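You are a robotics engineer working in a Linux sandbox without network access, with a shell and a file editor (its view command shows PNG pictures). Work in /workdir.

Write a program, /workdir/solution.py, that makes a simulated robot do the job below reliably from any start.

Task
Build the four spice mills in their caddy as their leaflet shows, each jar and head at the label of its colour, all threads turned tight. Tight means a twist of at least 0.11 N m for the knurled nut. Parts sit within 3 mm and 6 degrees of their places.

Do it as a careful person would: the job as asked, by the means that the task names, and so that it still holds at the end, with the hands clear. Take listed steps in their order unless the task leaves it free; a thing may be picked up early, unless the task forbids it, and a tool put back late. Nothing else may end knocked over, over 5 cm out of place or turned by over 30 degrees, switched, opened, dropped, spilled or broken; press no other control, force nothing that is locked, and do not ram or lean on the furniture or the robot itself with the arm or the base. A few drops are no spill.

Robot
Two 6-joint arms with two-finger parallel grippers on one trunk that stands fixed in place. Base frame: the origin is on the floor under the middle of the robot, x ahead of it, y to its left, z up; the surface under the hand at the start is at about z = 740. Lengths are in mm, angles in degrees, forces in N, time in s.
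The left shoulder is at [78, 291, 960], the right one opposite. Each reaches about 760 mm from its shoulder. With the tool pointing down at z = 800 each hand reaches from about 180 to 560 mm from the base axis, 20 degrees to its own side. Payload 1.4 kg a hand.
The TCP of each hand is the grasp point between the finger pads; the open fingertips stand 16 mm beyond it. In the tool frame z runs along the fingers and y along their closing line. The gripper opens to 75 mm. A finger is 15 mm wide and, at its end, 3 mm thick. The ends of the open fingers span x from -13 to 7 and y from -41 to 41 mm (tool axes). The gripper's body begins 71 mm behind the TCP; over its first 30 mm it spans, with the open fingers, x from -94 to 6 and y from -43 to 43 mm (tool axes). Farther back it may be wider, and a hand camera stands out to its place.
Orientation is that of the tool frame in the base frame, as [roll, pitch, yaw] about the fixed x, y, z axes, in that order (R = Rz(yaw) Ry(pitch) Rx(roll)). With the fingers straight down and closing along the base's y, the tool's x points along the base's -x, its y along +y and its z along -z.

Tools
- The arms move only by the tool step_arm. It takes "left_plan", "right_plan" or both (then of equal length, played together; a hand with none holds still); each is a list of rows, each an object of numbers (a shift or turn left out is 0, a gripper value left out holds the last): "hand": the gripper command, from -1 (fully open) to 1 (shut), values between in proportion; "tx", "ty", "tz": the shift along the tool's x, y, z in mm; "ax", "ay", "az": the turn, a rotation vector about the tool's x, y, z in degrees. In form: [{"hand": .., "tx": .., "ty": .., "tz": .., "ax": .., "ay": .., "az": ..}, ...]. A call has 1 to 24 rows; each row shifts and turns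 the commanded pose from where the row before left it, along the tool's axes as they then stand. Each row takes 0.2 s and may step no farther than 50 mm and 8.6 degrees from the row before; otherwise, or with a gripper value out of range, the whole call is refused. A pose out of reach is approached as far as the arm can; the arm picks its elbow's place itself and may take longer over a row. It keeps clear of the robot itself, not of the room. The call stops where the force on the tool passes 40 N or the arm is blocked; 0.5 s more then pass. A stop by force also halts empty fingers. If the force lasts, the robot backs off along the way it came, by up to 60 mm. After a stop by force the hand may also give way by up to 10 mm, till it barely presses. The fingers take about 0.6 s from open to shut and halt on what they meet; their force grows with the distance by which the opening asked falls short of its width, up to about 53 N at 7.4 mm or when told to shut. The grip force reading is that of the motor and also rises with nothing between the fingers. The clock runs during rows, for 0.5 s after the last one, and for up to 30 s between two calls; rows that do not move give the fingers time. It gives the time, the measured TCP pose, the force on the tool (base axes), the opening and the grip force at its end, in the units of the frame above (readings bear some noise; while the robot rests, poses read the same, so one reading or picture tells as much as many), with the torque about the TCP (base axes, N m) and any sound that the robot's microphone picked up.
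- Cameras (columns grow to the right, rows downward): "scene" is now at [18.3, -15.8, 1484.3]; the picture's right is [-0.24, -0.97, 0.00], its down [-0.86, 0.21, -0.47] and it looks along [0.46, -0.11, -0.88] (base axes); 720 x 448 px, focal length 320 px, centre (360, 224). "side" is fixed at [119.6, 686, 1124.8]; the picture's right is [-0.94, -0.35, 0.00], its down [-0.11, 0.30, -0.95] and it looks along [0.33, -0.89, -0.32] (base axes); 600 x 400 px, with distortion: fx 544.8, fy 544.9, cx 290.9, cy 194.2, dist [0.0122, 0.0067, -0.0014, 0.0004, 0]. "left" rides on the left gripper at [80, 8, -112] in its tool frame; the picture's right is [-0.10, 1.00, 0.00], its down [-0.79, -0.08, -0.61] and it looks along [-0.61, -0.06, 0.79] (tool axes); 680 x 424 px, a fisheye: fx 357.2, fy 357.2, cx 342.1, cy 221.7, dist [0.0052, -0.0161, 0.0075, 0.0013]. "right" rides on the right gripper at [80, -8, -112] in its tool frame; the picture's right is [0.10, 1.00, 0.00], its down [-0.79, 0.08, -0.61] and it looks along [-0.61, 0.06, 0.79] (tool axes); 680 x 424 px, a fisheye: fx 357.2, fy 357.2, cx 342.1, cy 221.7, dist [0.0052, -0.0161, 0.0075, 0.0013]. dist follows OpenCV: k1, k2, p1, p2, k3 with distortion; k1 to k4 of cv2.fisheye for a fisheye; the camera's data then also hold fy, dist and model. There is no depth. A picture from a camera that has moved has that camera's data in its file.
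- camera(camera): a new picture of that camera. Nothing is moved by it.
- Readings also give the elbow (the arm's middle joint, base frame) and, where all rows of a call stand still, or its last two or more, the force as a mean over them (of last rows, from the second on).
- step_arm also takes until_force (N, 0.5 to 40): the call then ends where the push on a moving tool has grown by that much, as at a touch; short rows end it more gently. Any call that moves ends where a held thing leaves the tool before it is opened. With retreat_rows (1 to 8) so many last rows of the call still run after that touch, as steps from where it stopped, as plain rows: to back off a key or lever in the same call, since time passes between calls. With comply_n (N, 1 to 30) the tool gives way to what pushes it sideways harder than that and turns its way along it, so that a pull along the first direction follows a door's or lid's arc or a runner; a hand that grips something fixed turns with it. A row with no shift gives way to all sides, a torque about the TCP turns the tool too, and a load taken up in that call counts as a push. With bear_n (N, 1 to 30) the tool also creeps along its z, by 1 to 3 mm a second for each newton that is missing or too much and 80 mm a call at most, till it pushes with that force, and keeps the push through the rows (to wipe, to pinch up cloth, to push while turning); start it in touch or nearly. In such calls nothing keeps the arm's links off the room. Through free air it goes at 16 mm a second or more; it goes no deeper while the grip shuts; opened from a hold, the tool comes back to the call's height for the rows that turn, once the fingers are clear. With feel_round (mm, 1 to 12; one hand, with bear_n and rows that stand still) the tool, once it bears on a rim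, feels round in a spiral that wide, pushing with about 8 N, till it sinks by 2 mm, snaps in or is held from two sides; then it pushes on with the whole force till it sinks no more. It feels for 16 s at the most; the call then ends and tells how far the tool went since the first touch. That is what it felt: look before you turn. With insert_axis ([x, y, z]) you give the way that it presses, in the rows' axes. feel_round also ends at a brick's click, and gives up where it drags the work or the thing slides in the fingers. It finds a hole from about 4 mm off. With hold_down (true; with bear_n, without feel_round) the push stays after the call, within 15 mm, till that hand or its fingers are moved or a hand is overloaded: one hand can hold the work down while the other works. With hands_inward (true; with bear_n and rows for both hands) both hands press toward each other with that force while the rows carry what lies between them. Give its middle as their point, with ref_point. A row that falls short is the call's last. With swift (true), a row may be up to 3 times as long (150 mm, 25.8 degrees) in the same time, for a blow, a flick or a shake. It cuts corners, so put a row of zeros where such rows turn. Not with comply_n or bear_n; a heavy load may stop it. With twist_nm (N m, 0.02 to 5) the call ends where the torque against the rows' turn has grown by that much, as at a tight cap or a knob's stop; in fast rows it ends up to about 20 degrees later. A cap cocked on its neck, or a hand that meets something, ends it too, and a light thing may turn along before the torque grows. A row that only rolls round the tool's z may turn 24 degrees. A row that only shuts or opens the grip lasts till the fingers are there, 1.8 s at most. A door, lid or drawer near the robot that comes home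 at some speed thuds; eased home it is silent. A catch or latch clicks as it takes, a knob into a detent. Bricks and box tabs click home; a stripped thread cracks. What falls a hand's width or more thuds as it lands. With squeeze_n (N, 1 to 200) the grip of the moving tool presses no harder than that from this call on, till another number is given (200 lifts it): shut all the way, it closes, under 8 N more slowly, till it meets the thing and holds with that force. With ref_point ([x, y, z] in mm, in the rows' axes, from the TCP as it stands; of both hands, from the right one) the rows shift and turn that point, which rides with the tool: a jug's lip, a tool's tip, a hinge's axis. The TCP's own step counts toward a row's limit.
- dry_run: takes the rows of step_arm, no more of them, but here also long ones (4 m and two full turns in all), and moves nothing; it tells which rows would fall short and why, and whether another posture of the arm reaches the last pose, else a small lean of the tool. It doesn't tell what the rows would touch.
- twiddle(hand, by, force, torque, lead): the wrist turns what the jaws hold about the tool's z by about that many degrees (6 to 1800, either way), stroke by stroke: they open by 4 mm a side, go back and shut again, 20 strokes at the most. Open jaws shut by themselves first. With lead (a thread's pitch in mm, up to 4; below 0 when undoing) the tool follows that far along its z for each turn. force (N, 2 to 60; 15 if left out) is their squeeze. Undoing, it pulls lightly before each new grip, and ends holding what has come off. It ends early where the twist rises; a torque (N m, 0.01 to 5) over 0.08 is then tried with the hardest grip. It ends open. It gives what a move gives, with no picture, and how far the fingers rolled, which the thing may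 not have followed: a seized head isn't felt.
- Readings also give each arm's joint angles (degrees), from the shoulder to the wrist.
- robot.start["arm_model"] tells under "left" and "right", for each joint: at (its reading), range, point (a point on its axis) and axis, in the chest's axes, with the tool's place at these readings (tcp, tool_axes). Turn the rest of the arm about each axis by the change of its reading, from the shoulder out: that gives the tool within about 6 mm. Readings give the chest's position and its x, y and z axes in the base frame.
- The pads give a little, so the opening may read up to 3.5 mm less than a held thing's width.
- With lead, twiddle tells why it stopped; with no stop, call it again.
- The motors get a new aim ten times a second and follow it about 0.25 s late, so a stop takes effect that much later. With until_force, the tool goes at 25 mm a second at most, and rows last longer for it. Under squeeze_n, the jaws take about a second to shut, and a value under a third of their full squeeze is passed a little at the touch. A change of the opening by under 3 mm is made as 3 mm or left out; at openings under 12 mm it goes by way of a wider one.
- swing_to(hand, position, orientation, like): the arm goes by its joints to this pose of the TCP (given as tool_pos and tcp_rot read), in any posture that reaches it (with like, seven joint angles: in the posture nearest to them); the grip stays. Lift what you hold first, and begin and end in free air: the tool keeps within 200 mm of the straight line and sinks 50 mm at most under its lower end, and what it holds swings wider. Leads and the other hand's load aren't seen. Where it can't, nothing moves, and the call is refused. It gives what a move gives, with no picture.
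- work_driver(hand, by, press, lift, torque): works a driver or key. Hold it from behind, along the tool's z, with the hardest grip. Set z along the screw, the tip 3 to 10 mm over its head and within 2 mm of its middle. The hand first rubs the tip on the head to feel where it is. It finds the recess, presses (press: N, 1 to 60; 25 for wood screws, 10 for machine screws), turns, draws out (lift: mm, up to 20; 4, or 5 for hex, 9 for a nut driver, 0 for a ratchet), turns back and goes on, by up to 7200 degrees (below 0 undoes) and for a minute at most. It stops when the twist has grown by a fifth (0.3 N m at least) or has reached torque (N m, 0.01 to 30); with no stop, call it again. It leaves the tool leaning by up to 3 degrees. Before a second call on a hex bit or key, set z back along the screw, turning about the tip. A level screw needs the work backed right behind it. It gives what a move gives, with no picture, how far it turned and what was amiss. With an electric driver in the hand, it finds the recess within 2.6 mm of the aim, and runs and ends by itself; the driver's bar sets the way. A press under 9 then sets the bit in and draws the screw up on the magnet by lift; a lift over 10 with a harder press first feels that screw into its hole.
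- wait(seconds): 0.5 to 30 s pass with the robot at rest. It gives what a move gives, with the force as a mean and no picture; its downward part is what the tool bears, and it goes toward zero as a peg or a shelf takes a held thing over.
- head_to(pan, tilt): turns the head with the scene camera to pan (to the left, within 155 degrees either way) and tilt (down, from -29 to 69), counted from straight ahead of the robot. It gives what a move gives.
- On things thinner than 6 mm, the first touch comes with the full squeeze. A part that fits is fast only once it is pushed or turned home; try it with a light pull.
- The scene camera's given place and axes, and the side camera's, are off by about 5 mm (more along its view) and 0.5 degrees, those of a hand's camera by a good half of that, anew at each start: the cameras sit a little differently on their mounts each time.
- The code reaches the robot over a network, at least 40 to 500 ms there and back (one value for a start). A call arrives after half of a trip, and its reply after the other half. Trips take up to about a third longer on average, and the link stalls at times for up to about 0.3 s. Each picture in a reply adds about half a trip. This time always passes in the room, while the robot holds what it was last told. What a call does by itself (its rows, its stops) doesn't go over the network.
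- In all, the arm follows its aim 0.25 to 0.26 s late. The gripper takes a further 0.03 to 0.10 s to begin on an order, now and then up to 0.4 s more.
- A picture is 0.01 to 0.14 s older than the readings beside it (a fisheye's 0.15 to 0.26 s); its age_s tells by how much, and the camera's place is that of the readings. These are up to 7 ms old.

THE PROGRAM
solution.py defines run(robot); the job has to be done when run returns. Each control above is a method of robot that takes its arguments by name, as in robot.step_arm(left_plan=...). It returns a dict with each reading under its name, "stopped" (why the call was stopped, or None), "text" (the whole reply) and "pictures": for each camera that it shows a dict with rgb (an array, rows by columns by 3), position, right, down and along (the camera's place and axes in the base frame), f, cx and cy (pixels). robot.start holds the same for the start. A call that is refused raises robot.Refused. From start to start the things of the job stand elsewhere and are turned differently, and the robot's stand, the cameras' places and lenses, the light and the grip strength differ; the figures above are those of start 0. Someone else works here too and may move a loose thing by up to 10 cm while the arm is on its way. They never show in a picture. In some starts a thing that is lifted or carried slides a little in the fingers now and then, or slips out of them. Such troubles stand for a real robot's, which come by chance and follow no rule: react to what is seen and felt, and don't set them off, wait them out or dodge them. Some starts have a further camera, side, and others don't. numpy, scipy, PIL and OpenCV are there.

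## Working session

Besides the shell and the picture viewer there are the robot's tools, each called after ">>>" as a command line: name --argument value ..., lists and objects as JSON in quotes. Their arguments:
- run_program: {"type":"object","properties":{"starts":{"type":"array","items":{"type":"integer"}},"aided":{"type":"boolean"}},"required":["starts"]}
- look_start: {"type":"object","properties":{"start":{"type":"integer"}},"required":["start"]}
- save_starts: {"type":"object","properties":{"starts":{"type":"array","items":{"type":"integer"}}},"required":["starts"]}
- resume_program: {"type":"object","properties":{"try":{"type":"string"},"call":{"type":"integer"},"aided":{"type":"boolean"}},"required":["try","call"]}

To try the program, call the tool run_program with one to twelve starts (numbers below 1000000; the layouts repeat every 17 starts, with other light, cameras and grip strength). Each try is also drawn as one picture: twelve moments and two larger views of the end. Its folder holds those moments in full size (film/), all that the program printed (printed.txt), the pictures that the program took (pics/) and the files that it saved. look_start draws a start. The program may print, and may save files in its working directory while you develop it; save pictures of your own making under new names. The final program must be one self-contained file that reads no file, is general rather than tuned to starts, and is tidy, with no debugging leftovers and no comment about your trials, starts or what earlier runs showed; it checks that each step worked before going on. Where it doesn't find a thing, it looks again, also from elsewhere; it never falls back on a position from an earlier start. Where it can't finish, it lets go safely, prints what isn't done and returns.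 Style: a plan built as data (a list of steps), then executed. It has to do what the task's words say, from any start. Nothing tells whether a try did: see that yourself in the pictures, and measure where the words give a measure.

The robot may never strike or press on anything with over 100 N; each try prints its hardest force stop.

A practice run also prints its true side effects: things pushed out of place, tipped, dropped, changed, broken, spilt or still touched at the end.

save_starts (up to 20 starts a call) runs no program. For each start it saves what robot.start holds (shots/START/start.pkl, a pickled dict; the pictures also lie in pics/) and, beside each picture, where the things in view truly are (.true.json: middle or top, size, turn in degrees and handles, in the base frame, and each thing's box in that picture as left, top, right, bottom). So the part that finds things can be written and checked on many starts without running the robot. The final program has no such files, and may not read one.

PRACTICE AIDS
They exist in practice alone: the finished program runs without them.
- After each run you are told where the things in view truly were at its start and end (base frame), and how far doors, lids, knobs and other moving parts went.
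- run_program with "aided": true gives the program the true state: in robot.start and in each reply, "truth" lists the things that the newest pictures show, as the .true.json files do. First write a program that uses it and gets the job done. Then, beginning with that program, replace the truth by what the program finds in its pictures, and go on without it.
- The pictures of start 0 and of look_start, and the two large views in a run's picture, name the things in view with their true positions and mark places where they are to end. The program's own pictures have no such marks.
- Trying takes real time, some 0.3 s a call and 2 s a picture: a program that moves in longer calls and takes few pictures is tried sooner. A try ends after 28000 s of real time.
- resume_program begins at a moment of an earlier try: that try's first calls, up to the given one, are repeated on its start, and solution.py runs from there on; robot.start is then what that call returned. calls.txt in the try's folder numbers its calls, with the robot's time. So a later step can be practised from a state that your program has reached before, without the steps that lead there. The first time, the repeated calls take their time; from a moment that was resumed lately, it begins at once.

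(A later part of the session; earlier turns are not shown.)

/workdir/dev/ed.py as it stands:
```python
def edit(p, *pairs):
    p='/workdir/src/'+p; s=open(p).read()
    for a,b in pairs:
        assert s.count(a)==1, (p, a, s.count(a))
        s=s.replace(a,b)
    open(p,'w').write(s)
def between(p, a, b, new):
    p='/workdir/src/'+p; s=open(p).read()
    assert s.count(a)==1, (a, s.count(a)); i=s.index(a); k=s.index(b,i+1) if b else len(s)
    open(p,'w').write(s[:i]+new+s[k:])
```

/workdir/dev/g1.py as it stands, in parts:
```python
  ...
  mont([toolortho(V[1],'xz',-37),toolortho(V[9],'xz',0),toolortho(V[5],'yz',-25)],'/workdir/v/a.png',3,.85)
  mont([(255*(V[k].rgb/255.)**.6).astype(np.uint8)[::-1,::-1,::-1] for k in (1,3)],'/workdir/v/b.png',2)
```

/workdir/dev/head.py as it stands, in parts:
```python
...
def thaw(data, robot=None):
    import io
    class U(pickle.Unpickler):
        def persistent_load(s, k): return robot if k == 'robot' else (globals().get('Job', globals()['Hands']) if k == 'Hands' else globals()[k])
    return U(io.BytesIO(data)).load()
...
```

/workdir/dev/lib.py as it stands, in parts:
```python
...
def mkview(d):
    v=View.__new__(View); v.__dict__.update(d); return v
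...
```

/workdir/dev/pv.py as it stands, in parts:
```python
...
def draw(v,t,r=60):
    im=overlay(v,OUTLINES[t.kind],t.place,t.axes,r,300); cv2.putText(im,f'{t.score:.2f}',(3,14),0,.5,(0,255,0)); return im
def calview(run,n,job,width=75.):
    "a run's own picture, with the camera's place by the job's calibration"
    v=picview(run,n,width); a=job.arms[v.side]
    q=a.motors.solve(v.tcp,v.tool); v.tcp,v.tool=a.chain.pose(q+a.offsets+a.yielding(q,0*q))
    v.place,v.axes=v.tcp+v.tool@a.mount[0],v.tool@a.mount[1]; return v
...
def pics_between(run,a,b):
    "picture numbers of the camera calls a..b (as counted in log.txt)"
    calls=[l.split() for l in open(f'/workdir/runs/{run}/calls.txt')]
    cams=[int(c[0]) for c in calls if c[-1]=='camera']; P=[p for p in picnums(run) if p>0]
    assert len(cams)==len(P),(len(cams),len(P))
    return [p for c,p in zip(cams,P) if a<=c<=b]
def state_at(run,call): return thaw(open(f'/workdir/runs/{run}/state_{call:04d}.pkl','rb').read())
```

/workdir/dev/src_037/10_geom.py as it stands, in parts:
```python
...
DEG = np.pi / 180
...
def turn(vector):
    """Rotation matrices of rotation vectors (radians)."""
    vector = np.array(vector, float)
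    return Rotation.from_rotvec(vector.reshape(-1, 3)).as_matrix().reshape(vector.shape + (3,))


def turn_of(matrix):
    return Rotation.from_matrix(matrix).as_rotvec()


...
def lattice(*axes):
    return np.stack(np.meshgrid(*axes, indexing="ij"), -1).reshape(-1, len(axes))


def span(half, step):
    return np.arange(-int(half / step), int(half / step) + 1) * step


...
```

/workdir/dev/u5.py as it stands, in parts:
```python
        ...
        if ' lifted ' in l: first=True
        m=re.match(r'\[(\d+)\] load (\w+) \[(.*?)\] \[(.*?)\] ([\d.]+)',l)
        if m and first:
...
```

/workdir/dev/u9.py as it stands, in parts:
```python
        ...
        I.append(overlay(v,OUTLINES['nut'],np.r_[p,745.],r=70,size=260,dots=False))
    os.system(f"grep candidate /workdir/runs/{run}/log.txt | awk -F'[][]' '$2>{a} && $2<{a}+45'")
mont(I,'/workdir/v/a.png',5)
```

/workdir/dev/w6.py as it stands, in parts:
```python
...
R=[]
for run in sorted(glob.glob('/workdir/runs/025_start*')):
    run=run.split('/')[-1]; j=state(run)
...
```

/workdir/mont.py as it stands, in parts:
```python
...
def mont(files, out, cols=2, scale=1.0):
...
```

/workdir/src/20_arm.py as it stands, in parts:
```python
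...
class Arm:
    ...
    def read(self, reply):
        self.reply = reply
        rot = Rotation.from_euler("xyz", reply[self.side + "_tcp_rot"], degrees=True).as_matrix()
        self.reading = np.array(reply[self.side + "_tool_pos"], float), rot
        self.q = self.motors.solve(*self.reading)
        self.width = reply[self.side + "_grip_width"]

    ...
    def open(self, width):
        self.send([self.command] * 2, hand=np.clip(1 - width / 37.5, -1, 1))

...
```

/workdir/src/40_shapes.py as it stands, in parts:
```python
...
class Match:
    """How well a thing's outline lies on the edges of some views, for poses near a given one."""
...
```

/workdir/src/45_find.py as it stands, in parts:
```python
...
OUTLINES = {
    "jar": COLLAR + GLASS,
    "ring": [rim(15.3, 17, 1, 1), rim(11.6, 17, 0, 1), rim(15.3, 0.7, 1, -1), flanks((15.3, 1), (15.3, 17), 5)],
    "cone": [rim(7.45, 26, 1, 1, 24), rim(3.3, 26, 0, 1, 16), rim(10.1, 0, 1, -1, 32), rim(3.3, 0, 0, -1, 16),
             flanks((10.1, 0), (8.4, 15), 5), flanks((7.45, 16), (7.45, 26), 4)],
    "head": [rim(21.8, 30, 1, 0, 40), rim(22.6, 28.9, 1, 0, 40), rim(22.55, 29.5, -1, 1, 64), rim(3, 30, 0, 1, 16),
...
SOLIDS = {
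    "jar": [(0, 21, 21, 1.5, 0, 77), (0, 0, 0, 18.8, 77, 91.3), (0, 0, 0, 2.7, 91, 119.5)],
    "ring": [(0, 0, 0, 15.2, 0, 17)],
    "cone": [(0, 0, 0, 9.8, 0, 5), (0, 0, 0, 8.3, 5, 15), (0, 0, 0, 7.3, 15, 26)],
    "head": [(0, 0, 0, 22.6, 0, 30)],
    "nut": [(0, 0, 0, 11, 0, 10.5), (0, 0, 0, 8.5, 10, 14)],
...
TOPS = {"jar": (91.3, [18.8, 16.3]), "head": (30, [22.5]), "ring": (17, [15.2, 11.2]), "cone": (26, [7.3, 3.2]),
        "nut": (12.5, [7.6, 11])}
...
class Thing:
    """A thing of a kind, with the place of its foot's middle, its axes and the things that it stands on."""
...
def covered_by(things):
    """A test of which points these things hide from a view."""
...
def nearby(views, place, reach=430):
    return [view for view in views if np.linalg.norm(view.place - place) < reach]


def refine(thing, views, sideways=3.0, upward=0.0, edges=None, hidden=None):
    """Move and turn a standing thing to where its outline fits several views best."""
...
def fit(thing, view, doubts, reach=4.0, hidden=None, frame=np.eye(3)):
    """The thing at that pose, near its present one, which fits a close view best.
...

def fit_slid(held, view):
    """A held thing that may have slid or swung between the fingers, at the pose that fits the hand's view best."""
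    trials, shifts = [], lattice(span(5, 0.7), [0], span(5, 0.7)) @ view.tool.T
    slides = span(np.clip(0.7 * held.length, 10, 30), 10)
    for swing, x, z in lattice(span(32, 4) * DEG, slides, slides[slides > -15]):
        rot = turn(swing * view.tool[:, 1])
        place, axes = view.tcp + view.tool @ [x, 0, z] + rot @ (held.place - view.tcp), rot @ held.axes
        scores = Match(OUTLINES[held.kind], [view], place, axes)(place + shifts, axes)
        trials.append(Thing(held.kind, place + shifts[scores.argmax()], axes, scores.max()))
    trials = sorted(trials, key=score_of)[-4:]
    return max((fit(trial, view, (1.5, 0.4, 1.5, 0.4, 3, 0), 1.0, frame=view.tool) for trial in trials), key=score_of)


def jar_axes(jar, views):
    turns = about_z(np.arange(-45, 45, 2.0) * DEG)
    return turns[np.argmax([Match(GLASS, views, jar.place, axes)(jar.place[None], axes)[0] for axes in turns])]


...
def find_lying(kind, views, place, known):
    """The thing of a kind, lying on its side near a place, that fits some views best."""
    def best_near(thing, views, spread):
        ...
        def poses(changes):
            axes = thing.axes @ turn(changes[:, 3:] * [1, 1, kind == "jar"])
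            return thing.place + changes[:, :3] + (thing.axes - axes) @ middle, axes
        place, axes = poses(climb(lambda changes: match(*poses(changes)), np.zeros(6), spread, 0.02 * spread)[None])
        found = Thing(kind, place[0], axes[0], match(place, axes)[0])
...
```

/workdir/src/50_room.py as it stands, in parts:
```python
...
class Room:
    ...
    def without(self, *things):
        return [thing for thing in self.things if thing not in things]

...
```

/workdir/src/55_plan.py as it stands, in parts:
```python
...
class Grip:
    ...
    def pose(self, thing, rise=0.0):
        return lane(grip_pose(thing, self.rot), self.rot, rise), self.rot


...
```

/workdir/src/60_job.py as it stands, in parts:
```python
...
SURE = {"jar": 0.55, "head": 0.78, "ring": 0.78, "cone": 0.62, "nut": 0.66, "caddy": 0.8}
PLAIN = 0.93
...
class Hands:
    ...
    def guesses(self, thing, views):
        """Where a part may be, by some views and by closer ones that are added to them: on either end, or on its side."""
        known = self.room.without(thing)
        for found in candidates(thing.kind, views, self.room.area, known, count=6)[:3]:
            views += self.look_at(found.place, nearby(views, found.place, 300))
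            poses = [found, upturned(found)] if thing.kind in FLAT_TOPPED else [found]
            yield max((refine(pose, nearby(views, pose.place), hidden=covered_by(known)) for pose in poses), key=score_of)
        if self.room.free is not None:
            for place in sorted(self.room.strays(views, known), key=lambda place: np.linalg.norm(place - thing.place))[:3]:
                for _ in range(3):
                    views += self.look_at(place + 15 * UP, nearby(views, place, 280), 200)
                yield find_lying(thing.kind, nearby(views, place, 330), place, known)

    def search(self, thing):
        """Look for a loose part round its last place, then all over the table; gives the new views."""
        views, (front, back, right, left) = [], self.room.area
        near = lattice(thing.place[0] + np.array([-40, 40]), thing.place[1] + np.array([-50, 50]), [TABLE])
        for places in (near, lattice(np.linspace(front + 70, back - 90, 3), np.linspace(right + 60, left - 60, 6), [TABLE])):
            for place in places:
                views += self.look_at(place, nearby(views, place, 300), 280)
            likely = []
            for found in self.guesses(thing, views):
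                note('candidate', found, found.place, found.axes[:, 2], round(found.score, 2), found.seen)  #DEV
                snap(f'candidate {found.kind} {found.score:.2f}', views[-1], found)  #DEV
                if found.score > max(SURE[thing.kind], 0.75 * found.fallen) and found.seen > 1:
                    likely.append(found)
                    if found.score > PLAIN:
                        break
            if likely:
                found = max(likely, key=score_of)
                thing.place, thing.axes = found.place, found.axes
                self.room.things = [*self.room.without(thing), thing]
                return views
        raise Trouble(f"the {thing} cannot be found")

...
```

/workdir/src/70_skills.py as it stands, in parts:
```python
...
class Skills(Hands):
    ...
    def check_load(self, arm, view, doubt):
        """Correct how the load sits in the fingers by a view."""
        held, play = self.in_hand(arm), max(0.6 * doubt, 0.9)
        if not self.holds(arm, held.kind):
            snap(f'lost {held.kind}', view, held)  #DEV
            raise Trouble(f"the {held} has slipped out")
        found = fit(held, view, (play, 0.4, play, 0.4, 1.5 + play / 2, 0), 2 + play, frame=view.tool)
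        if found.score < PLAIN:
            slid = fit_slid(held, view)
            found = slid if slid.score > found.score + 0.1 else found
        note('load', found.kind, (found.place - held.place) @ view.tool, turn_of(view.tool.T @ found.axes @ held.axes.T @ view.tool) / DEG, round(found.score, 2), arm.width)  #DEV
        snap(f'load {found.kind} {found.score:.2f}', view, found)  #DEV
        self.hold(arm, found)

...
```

View /workdir/v/a.png

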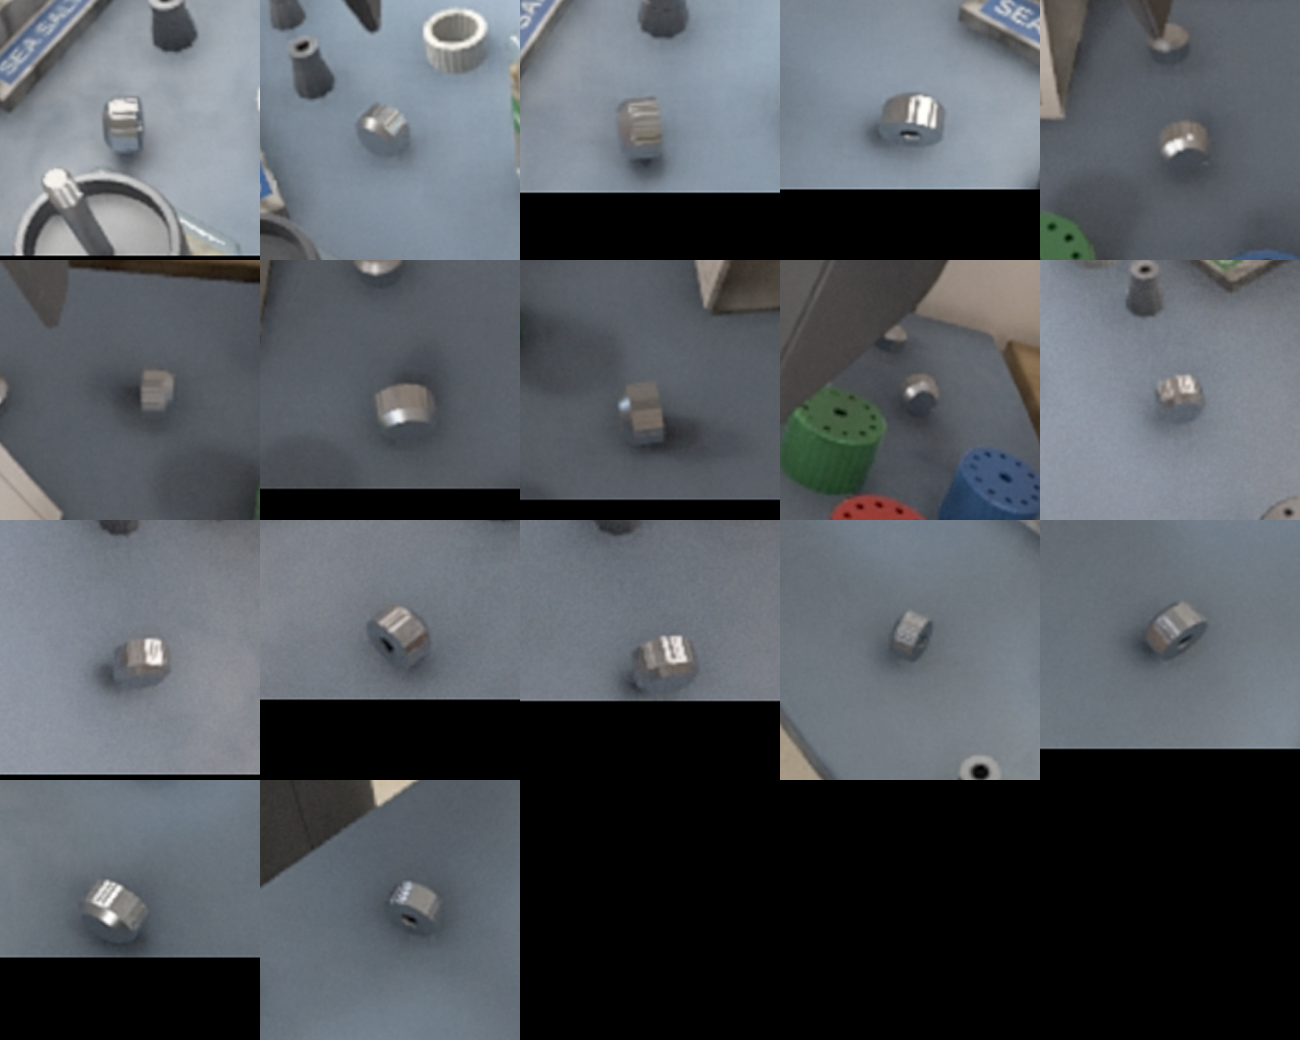

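```bash
cd /workdir/dev; cat > e_.py <<'E'
from ed import *
between('45_find.py','def fit_slid','def jar_axes','''def pinched(kind, places, axes):
    """For which places of a thing, in the tool's frame, the fingers' inner faces reach it."""
    section = lattice(span(SOLIDS[kind][0][1], 7), [0], np.linspace(0, TOPS[kind][0], 12)) @ axes.T
    x, _, z = np.moveaxis(places[:, None] + section, -1, 0)
    return ((z < 15) & (x < 4) & (x > 0.7 * z - 19)).any(1)


def fit_slid(held, view):
    """A held thing that may have slid or swung between the fingers, at the pose that fits the hand's view best."""
    def doubt(slides):
        return 0.004 * np.linalg.norm(slides, axis=-1) + 0.04 * np.maximum(slides[..., 2], 0)

    trials, shifts, blocks = [], lattice(span(5, 0.7), [0], span(5, 0.7)), span(np.clip(0.7 * held.length, 10, 30), 10)
    for swing, x, z in lattice(span(32, 4) * DEG, blocks, blocks[blocks > -15]):
        rot, slides = turn(swing * view.tool[:, 1]), (shifts + [x, 0, z]) @ view.tool.T
        places, axes = view.tcp + slides + rot @ (held.place - view.tcp), rot @ held.axes
        possible = pinched(held.kind, (places - view.tcp) @ view.tool, view.tool.T @ axes)
        if possible.any():
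            scores = Match(OUTLINES[held.kind], [view], places.mean(0), axes)(places, axes) - doubt(slides) - ~possible
            trials.append(Thing(held.kind, places[scores.argmax()], axes, scores.max()))
    return fit(max(trials, key=score_of, default=held), view, (1.0, 0.4, 1.0, 0.4, 2, 0), 1.0, frame=view.tool)


''')
edit('45_find.py',
('''            axes = thing.axes @ turn(changes[:, 3:] * [1, 1, kind == "jar"])
            return thing.place + changes[:, :3] + (thing.axes - axes) @ middle, axes
''','''            changes = changes * (1 if kind == "jar" else [1, 1, 0, 1, 0, 0])
            axes = thing.axes @ turn(changes[:, 3:])
            return thing.place + changes[:, :3] + (thing.axes - axes) @ middle, axes
'''))
edit('60_job.py',
('''            yield max((refine(pose, nearby(views, pose.place), hidden=covered_by(known)) for pose in poses), key=score_of)
''','''            yield max((refine(pose, nearby(views, pose.place), hidden=covered_by(known)) for pose in poses), key=score_of)
            if thing.kind != "jar":
                yield find_lying(thing.kind, nearby(views, found.place), found.place, known)
'''),
('''found.score > max(SURE[thing.kind], 0.75 * found.fallen) and found.seen > 1:''','''found.score > max(SURE[thing.kind], 0.72 * found.fallen) and found.seen > 1 + found.fallen:'''))
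edit('70_skills.py',('slid.score > found.score + 0.1','slid.score > found.score + 0.2'))
E
python e_.py
cat > u10.py <<'E'
from pv import *
I=[]
for run,a,b,P in (('038_start0',150,170,((330.25,-252.5),(358.75,-37.75),(313,271.25))),('038_start2',233,250,((326.75,-209),(531.75,-358.25),(398.75,-214.75))),('038_start4',222,241,((204.5,-362.25),(290.75,-231.25),(516.25,-411))),('038_start7',341,359,((310.5,-102.75),(461,64.75),(388.25,69)))):
    j=state_at(run,a); V=[calview(run,n,j) for n in pics_between(run,a,b)]; known=j.room.without(j.lost[0])
    for p in P:
        p=np.r_[p,740.]; t0=time.time(); f=find_lying('nut',nearby(V,p),p,known); print(run,p,f.place,f.axes[:,2],round(f.score,2),f.seen,round(time.time()-t0,1))
        if f.score>.6: I+=[draw(v,f,35) for v in V[:4]]
mont(I,'/workdir/v/a.png',4)
E
python u10.py
cat > u11.py <<'E'
# refit poorly scored loads from their poses before the fit
from pv import *
import re
I=[]
for run in sorted(glob.glob('/workdir/runs/03[2358]_start*')+glob.glob('/workdir/runs/025_start*')):
    for l in open(run+'/log.txt'):
        m=re.match(r'\[(\d+)\] load (\w+) \[(.*?)\] \[(.*?)\] ([\d.]+)',l)
        if not m: continue
        d=np.array(m[3].split(),float); r=np.array(m[4].split(),float)*DEG
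        if float(m[5])>=PLAIN and np.linalg.norm(d)<4.5: continue
        if run.endswith('038_start8') and int(m[1])>161: continue
        fs=glob.glob(f'{run}/snaps/{int(m[1]):04d}*load*.pkl'); dd,(t,)=thaw(open(fs[0],'rb').read()); v=mkview(dd)
        held=Thing(t.kind,t.place-v.tool@d,v.tool@turn(r).T@v.tool.T@t.axes); play=2.4
        a=fit(held,v,(play,.4,play,.4,1.5+play/2,0),2+play,frame=v.tool); b=fit_slid(held,v) if a.score<PLAIN else a
        ok=b.score>a.score+.2; f=b if ok else a
        show=lambda x:(((x.place-held.place)@v.tool)[::2].round(1).tolist(),round(turn_of(v.tool.T@x.axes@held.axes.T@v.tool)[1]/DEG),round(x.score,2))
        print(run[14:],m[1],t.kind,'was',d[::2].tolist(),m[5],'near',*show(a),*(('slid',*show(b)) if b is not a else ()),'<<' if ok else '',flush=True)
        if np.linalg.norm(f.place-held.place)>4: im=draw(v,f,None); cv2.putText(im,f'{run[14:]} {m[1]}',(60,14),0,.5,(0,255,0)); I.append(im)
mont(I[:25],'/workdir/v/b.png',5)
E
python u11.py
```

```text
038_start0 [ 330.25 -252.5   740.  ] [ 336.32 -265.38  751.  ] [-0.95 -0.3   0.  ] 0.75 3 1.4
038_start0 [358.75 -37.75 740.  ] [356.2  -42.89 751.  ] [0.86 0.5  0.  ] 0.59 6 2.9
038_start0 [313.   271.25 740.  ] [304.   266.71 751.  ] [ 0.3  -0.95  0.  ] 0.0 0 0.3
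038_start2 [ 326.75 -209.    740.  ] [ 315.86 -190.83  751.  ] [ 0.35 -0.94  0.  ] 0.65 2 1.3
038_start2 [ 531.75 -358.25  740.  ] [ 531.31 -361.09  751.  ] [-1.   -0.09  0.  ] 0.45 6 2.5
038_start2 [ 398.75 -214.75  740.  ] [ 381.37 -199.01  751.  ] [ 0.34 -0.94  0.  ] 0.51 2 1.3
038_start4 [ 204.5  -362.25  740.  ] [ 209.94 -349.98  751.  ] [-0.96 -0.26  0.  ] 0.36 3 1.5
038_start4 [ 290.75 -231.25  740.  ] [ 294.99 -226.37  751.  ] [-0.47 -0.88  0.  ] 0.86 5 2.5
038_start4 [ 516.25 -411.    740.  ] [ 538.17 -405.52  751.  ] [-0.4   0.92  0.  ] 0.29 3 1.4
038_start7 [ 310.5  -102.75  740.  ] [ 312.95 -108.94  751.  ] [-0.45  0.89  0.  ] 0.64 5 2.2
038_start7 [461.    64.75 740.  ] [462.93  63.38 751.  ] [0.3  0.95 0.  ] 0.45 2 0.9
038_start7 [388.25  69.   740.  ] [398.65  71.42 751.  ] [-0.48 -0.87  0.  ] 0.43 2 1.0
025_start27 192 jar was [-0.33, -0.21] 0.85 near [0.1, -0.4] 1 1.41 
025_start32 153 jar was [1.37, 5.19] 1.38 near [1.4, 5.2] -1 1.38 
025_start39 154 jar was [-0.87, 7.21] 0.99 near [1.3, 0.3] -1 0.39 slid [2.9, 9.2] 0 0.95 <<
025_start39 157 jar was [0.4, -0.07] 0.88 near [0.6, -0.2] 0 0.89 slid [0.3, -0.1] 0 0.88 
025_start39 159 jar was [0.39, -0.03] 0.92 near [0.5, -0.2] 0 0.92 slid [0.4, -0.1] 0 0.92 
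025_start41 269 jar was [-0.67, 0.25] 0.87 near [0.2, -0.1] 0 1.34 
032_start37 896 nut was [-0.51, 0.37] 0.86 near [-0.5, 0.4] 0 0.85 slid [-0.8, 0.7] 0 0.87 
032_start47 265 jar was [0.05, -0.22] 0.9 near [0.1, -0.3] 0 0.9 slid [0.1, -0.2] 0 0.9 
032_start47 555 head was [1.15, 14.11] 1.38 near [5.3, 0.2] 0 0.39 slid [1.1, 14.2] 2 1.38 <<
032_start48 253 jar was [-0.19, 0.04] 0.87 near [0.1, 0.0] 0 1.3 
032_start56 444 cone was [-1.52, -5.23] 1.16 near [-1.5, -5.2] 1 1.16 
032_start57 985 nut was [-0.06, 0.11] 0.86 near [-0.3, 0.9] 0 0.88 slid [6.7, -6.4] 12 1.23 <<
033_start0 188 cone was [0.13, 0.5] 0.43 near [1.1, 0.8] 0 0.21 slid [-0.8, -0.9] 12 0.52 <<
033_start0 190 cone was [8.04, -8.32] 0.72 near [0.0, 0.2] 0 0.36 slid [1.3, 1.1] 4 0.61 <<
033_start0 200 cone was [-3.33, -13.45] 0.65 near [-0.0, -0.6] -1 0.53 slid [-18.2, -9.0] -12 0.92 <<
033_start0 202 cone was [1.36, -2.56] 0.76 near [-1.2, 0.2] -2 0.68 slid [-2.8, 2.4] -16 0.71 
033_start0 204 cone was [-2.28, -0.11] 0.89 near [-1.8, -0.8] 4 0.93 
033_start0 223 cone was [-9.02, 9.37] 0.66 near [0.6, -0.7] -1 0.57 slid [-14.4, 3.9] 8 0.62 
033_start0 225 cone was [5.0, -5.54] 0.65 near [-0.3, 0.1] -1 0.59 slid [-5.4, 2.5] 16 0.72 
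033_start0 227 cone was [-0.05, -0.0] 0.36 near [-0.1, 0.0] 0 0.36 slid [5.5, 13.0] 28 0.35 
033_start0 244 cone was [-11.22, -18.34] 0.66 near [0.4, -0.0] 1 0.56 slid [-9.6, 13.0] 23 0.47 
033_start4 184 cone was [0.02, -0.1] 0.89 near [-1.2, 1.6] -1 1.43 
033_start4 309 jar was [-0.45, -0.09] 0.88 near [-0.5, -0.0] 1 1.57 
033_start8 250 cone was [-0.08, 0.35] 0.56 near [-0.1, 0.6] 1 0.9 slid [-0.8, 1.6] 3 0.91 
033_start8 252 cone was [0.21, 0.0] 0.86 near [0.0, 0.3] 1 1.06 
035_start13 382 jar was [-0.3, 0.36] 0.89 near [-0.3, 0.4] 0 0.88 slid [-0.3, 0.5] 0 0.9 
035_start13 385 jar was [-0.35, 1.52] 0.85 near [0.4, -0.6] 0 0.85 slid [-0.4, 1.5] 1 0.84 
035_start13 387 jar was [0.3, -0.45] 0.85 near [0.4, -0.9] 0 0.88 slid [0.3, -0.5] 0 0.86 
035_start2 250 jar was [21.55, 14.92] 0.71 near [-0.6, -1.7] 0 0.7 slid [21.9, 15.2] 20 0.7 
035_start2 252 jar was [16.89, 6.17] 0.62 near [0.2, -0.8] 0 0.61 slid [17.0, 6.3] 12 0.62 
035_start2 255 jar was [-26.99, -9.38] 0.72 near [-0.0, 1.4] 0 0.56 slid [-22.5, -5.7] -17 0.68 
035_start7 413 jar was [2.91, 6.12] 1.38 near [-1.1, 1.1] -1 0.54 slid [3.0, 6.1] -1 1.38 <<
038_start13 324 nut was [-1.02, 6.16] 1.99 near [-1.0, 6.2] 7 1.99 
038_start13 327 nut was [-16.63, -9.46] 0.6 near [-2.2, -0.7] 0 0.08 slid [-7.6, -4.7] -28 0.07 
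038_start13 337 nut was [14.36, 12.49] 1.93 near [3.6, 1.0] 0 0.55 slid [19.3, 6.0] 14 1.42 <<
038_start13 441 ring was [-14.36, -7.61] 1.87 near [1.2, -1.6] -2 0.81 slid [2.3, -5.2] -8 1.41 <<
038_start13 443 ring was [13.49, 7.57] 1.68 near [0.7, 0.5] -1 0.19 slid [13.9, 5.5] 13 1.53 <<
038_start13 549 jar was [2.04, 12.83] 1.23 near [2.0, -0.8] 2 0.68 slid [2.0, 12.8] 0 1.23 <<
038_start2 176 nut was [-4.39, 5.17] 1.1 near [-0.5, 0.0] 0 0.85 slid [-3.0, 3.2] -3 1.12 <<
038_start2 225 nut was [-0.0, 0.04] 0.78 near [-0.1, 0.2] 0 0.78 slid [-1.4, -0.3] -7 0.76 
038_start2 599 jar was [2.06, 12.85] 1.22 near [2.9, 0.2] 3 0.61 slid [2.1, 12.8] 0 1.22 <<
038_start4 599 jar was [2.29, 12.71] 1.21 near [2.7, 1.4] 3 0.62 slid [2.3, 12.7] 0 1.21 <<
038_start8 145 nut was [3.51, -5.28] 1.05 near [0.1, 0.8] 3 0.79 slid [0.3, 1.6] 8 1.04 <<
038_start8 147 nut was [-10.55, 15.01] 1.16 near [-0.0, 0.6] 2 0.79 slid [-8.5, 10.8] 4 1.02 <<
038_start8 161 nut was [12.83, -15.82] 0.88 near [2.2, 6.4] -1 0.72 slid [4.4, 5.2] 20 0.78 
```

View /workdir/v/a.png

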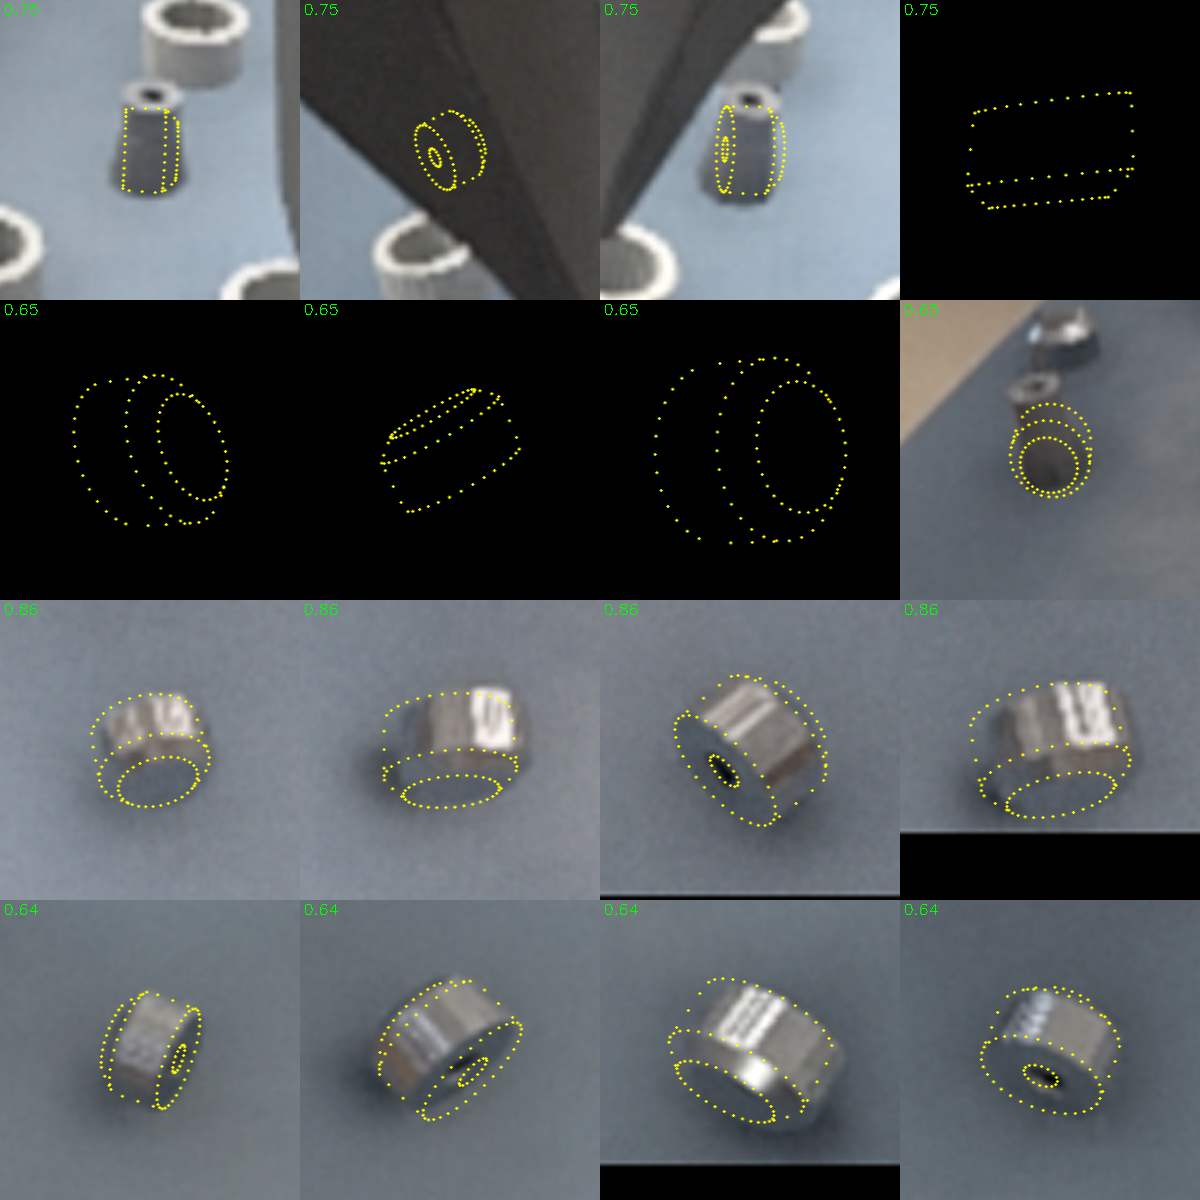

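View /workdir/v/b.png

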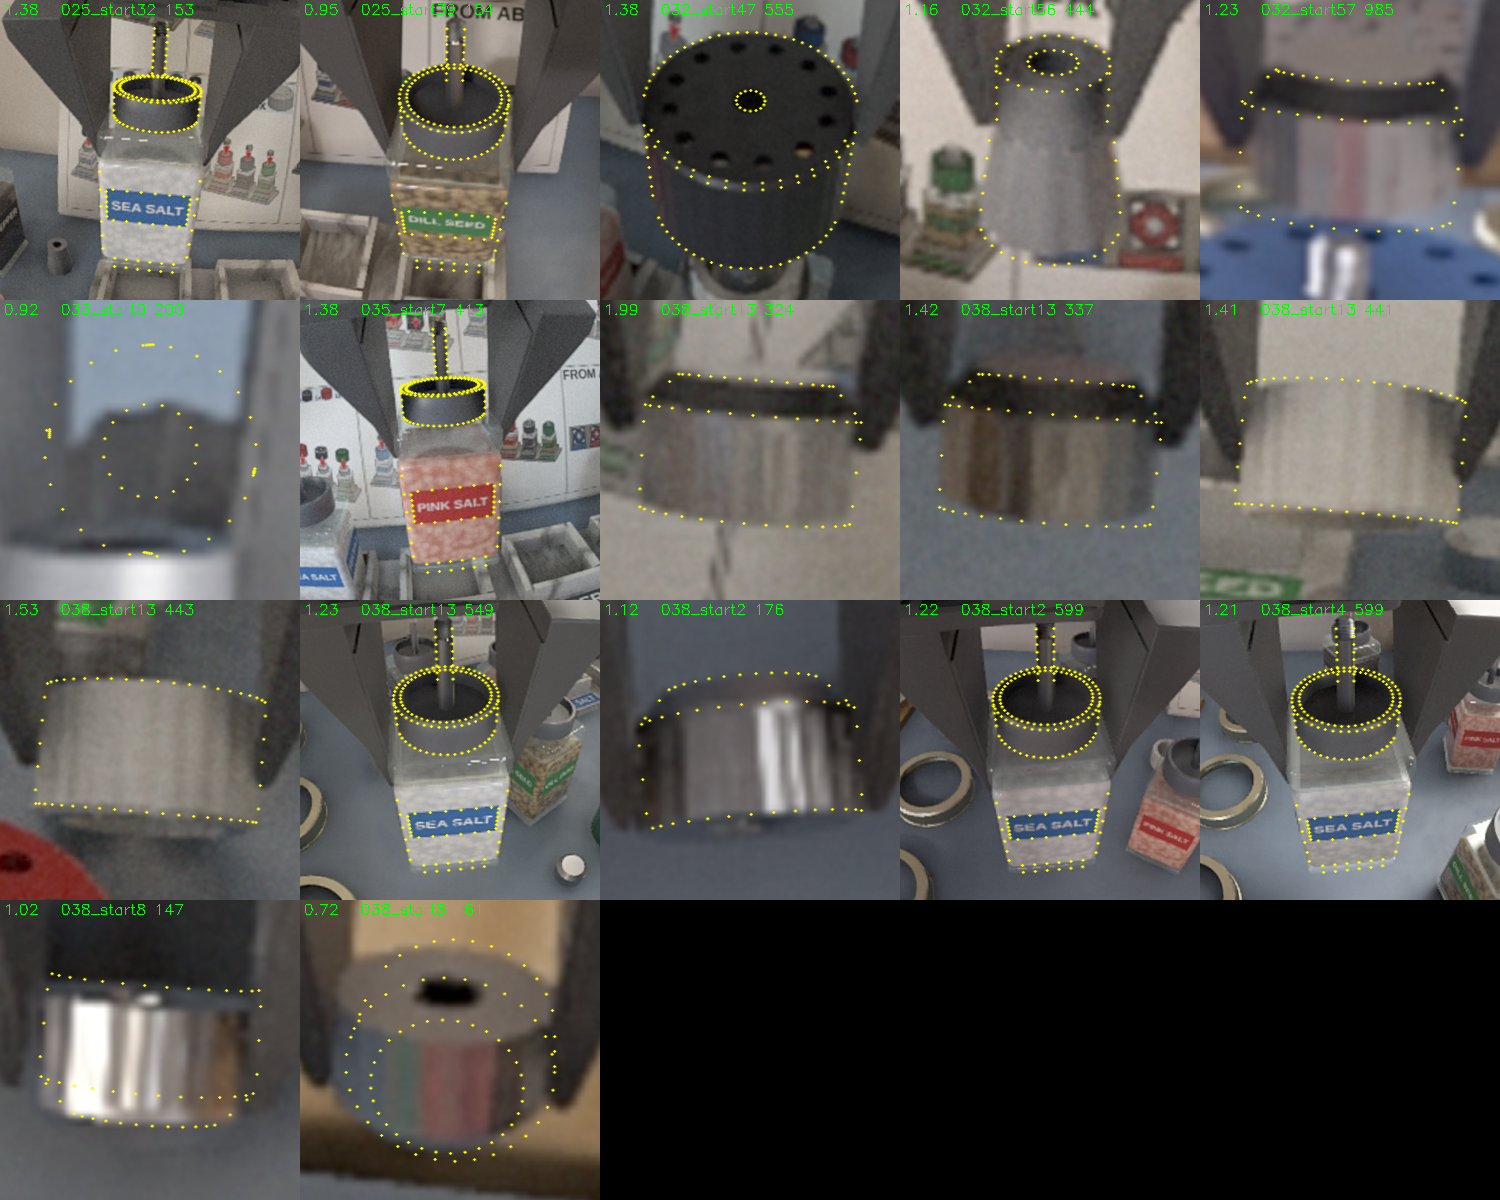

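```bash
cd /workdir; ls; wc -l src/*
```

```text
__pycache__
build.sh
dev
mont.py
pics
runs
shots
solution.py
src
start0
tab.py
v
   137 src/10_geom.py
   275 src/20_arm.py
    87 src/30_calib.py
   103 src/40_shapes.py
   360 src/45_find.py
   121 src/50_room.py
   199 src/55_plan.py
   225 src/60_job.py
   392 src/70_skills.py
   251 src/80_steps.py
    13 src/90_run.py
  2163 total
```

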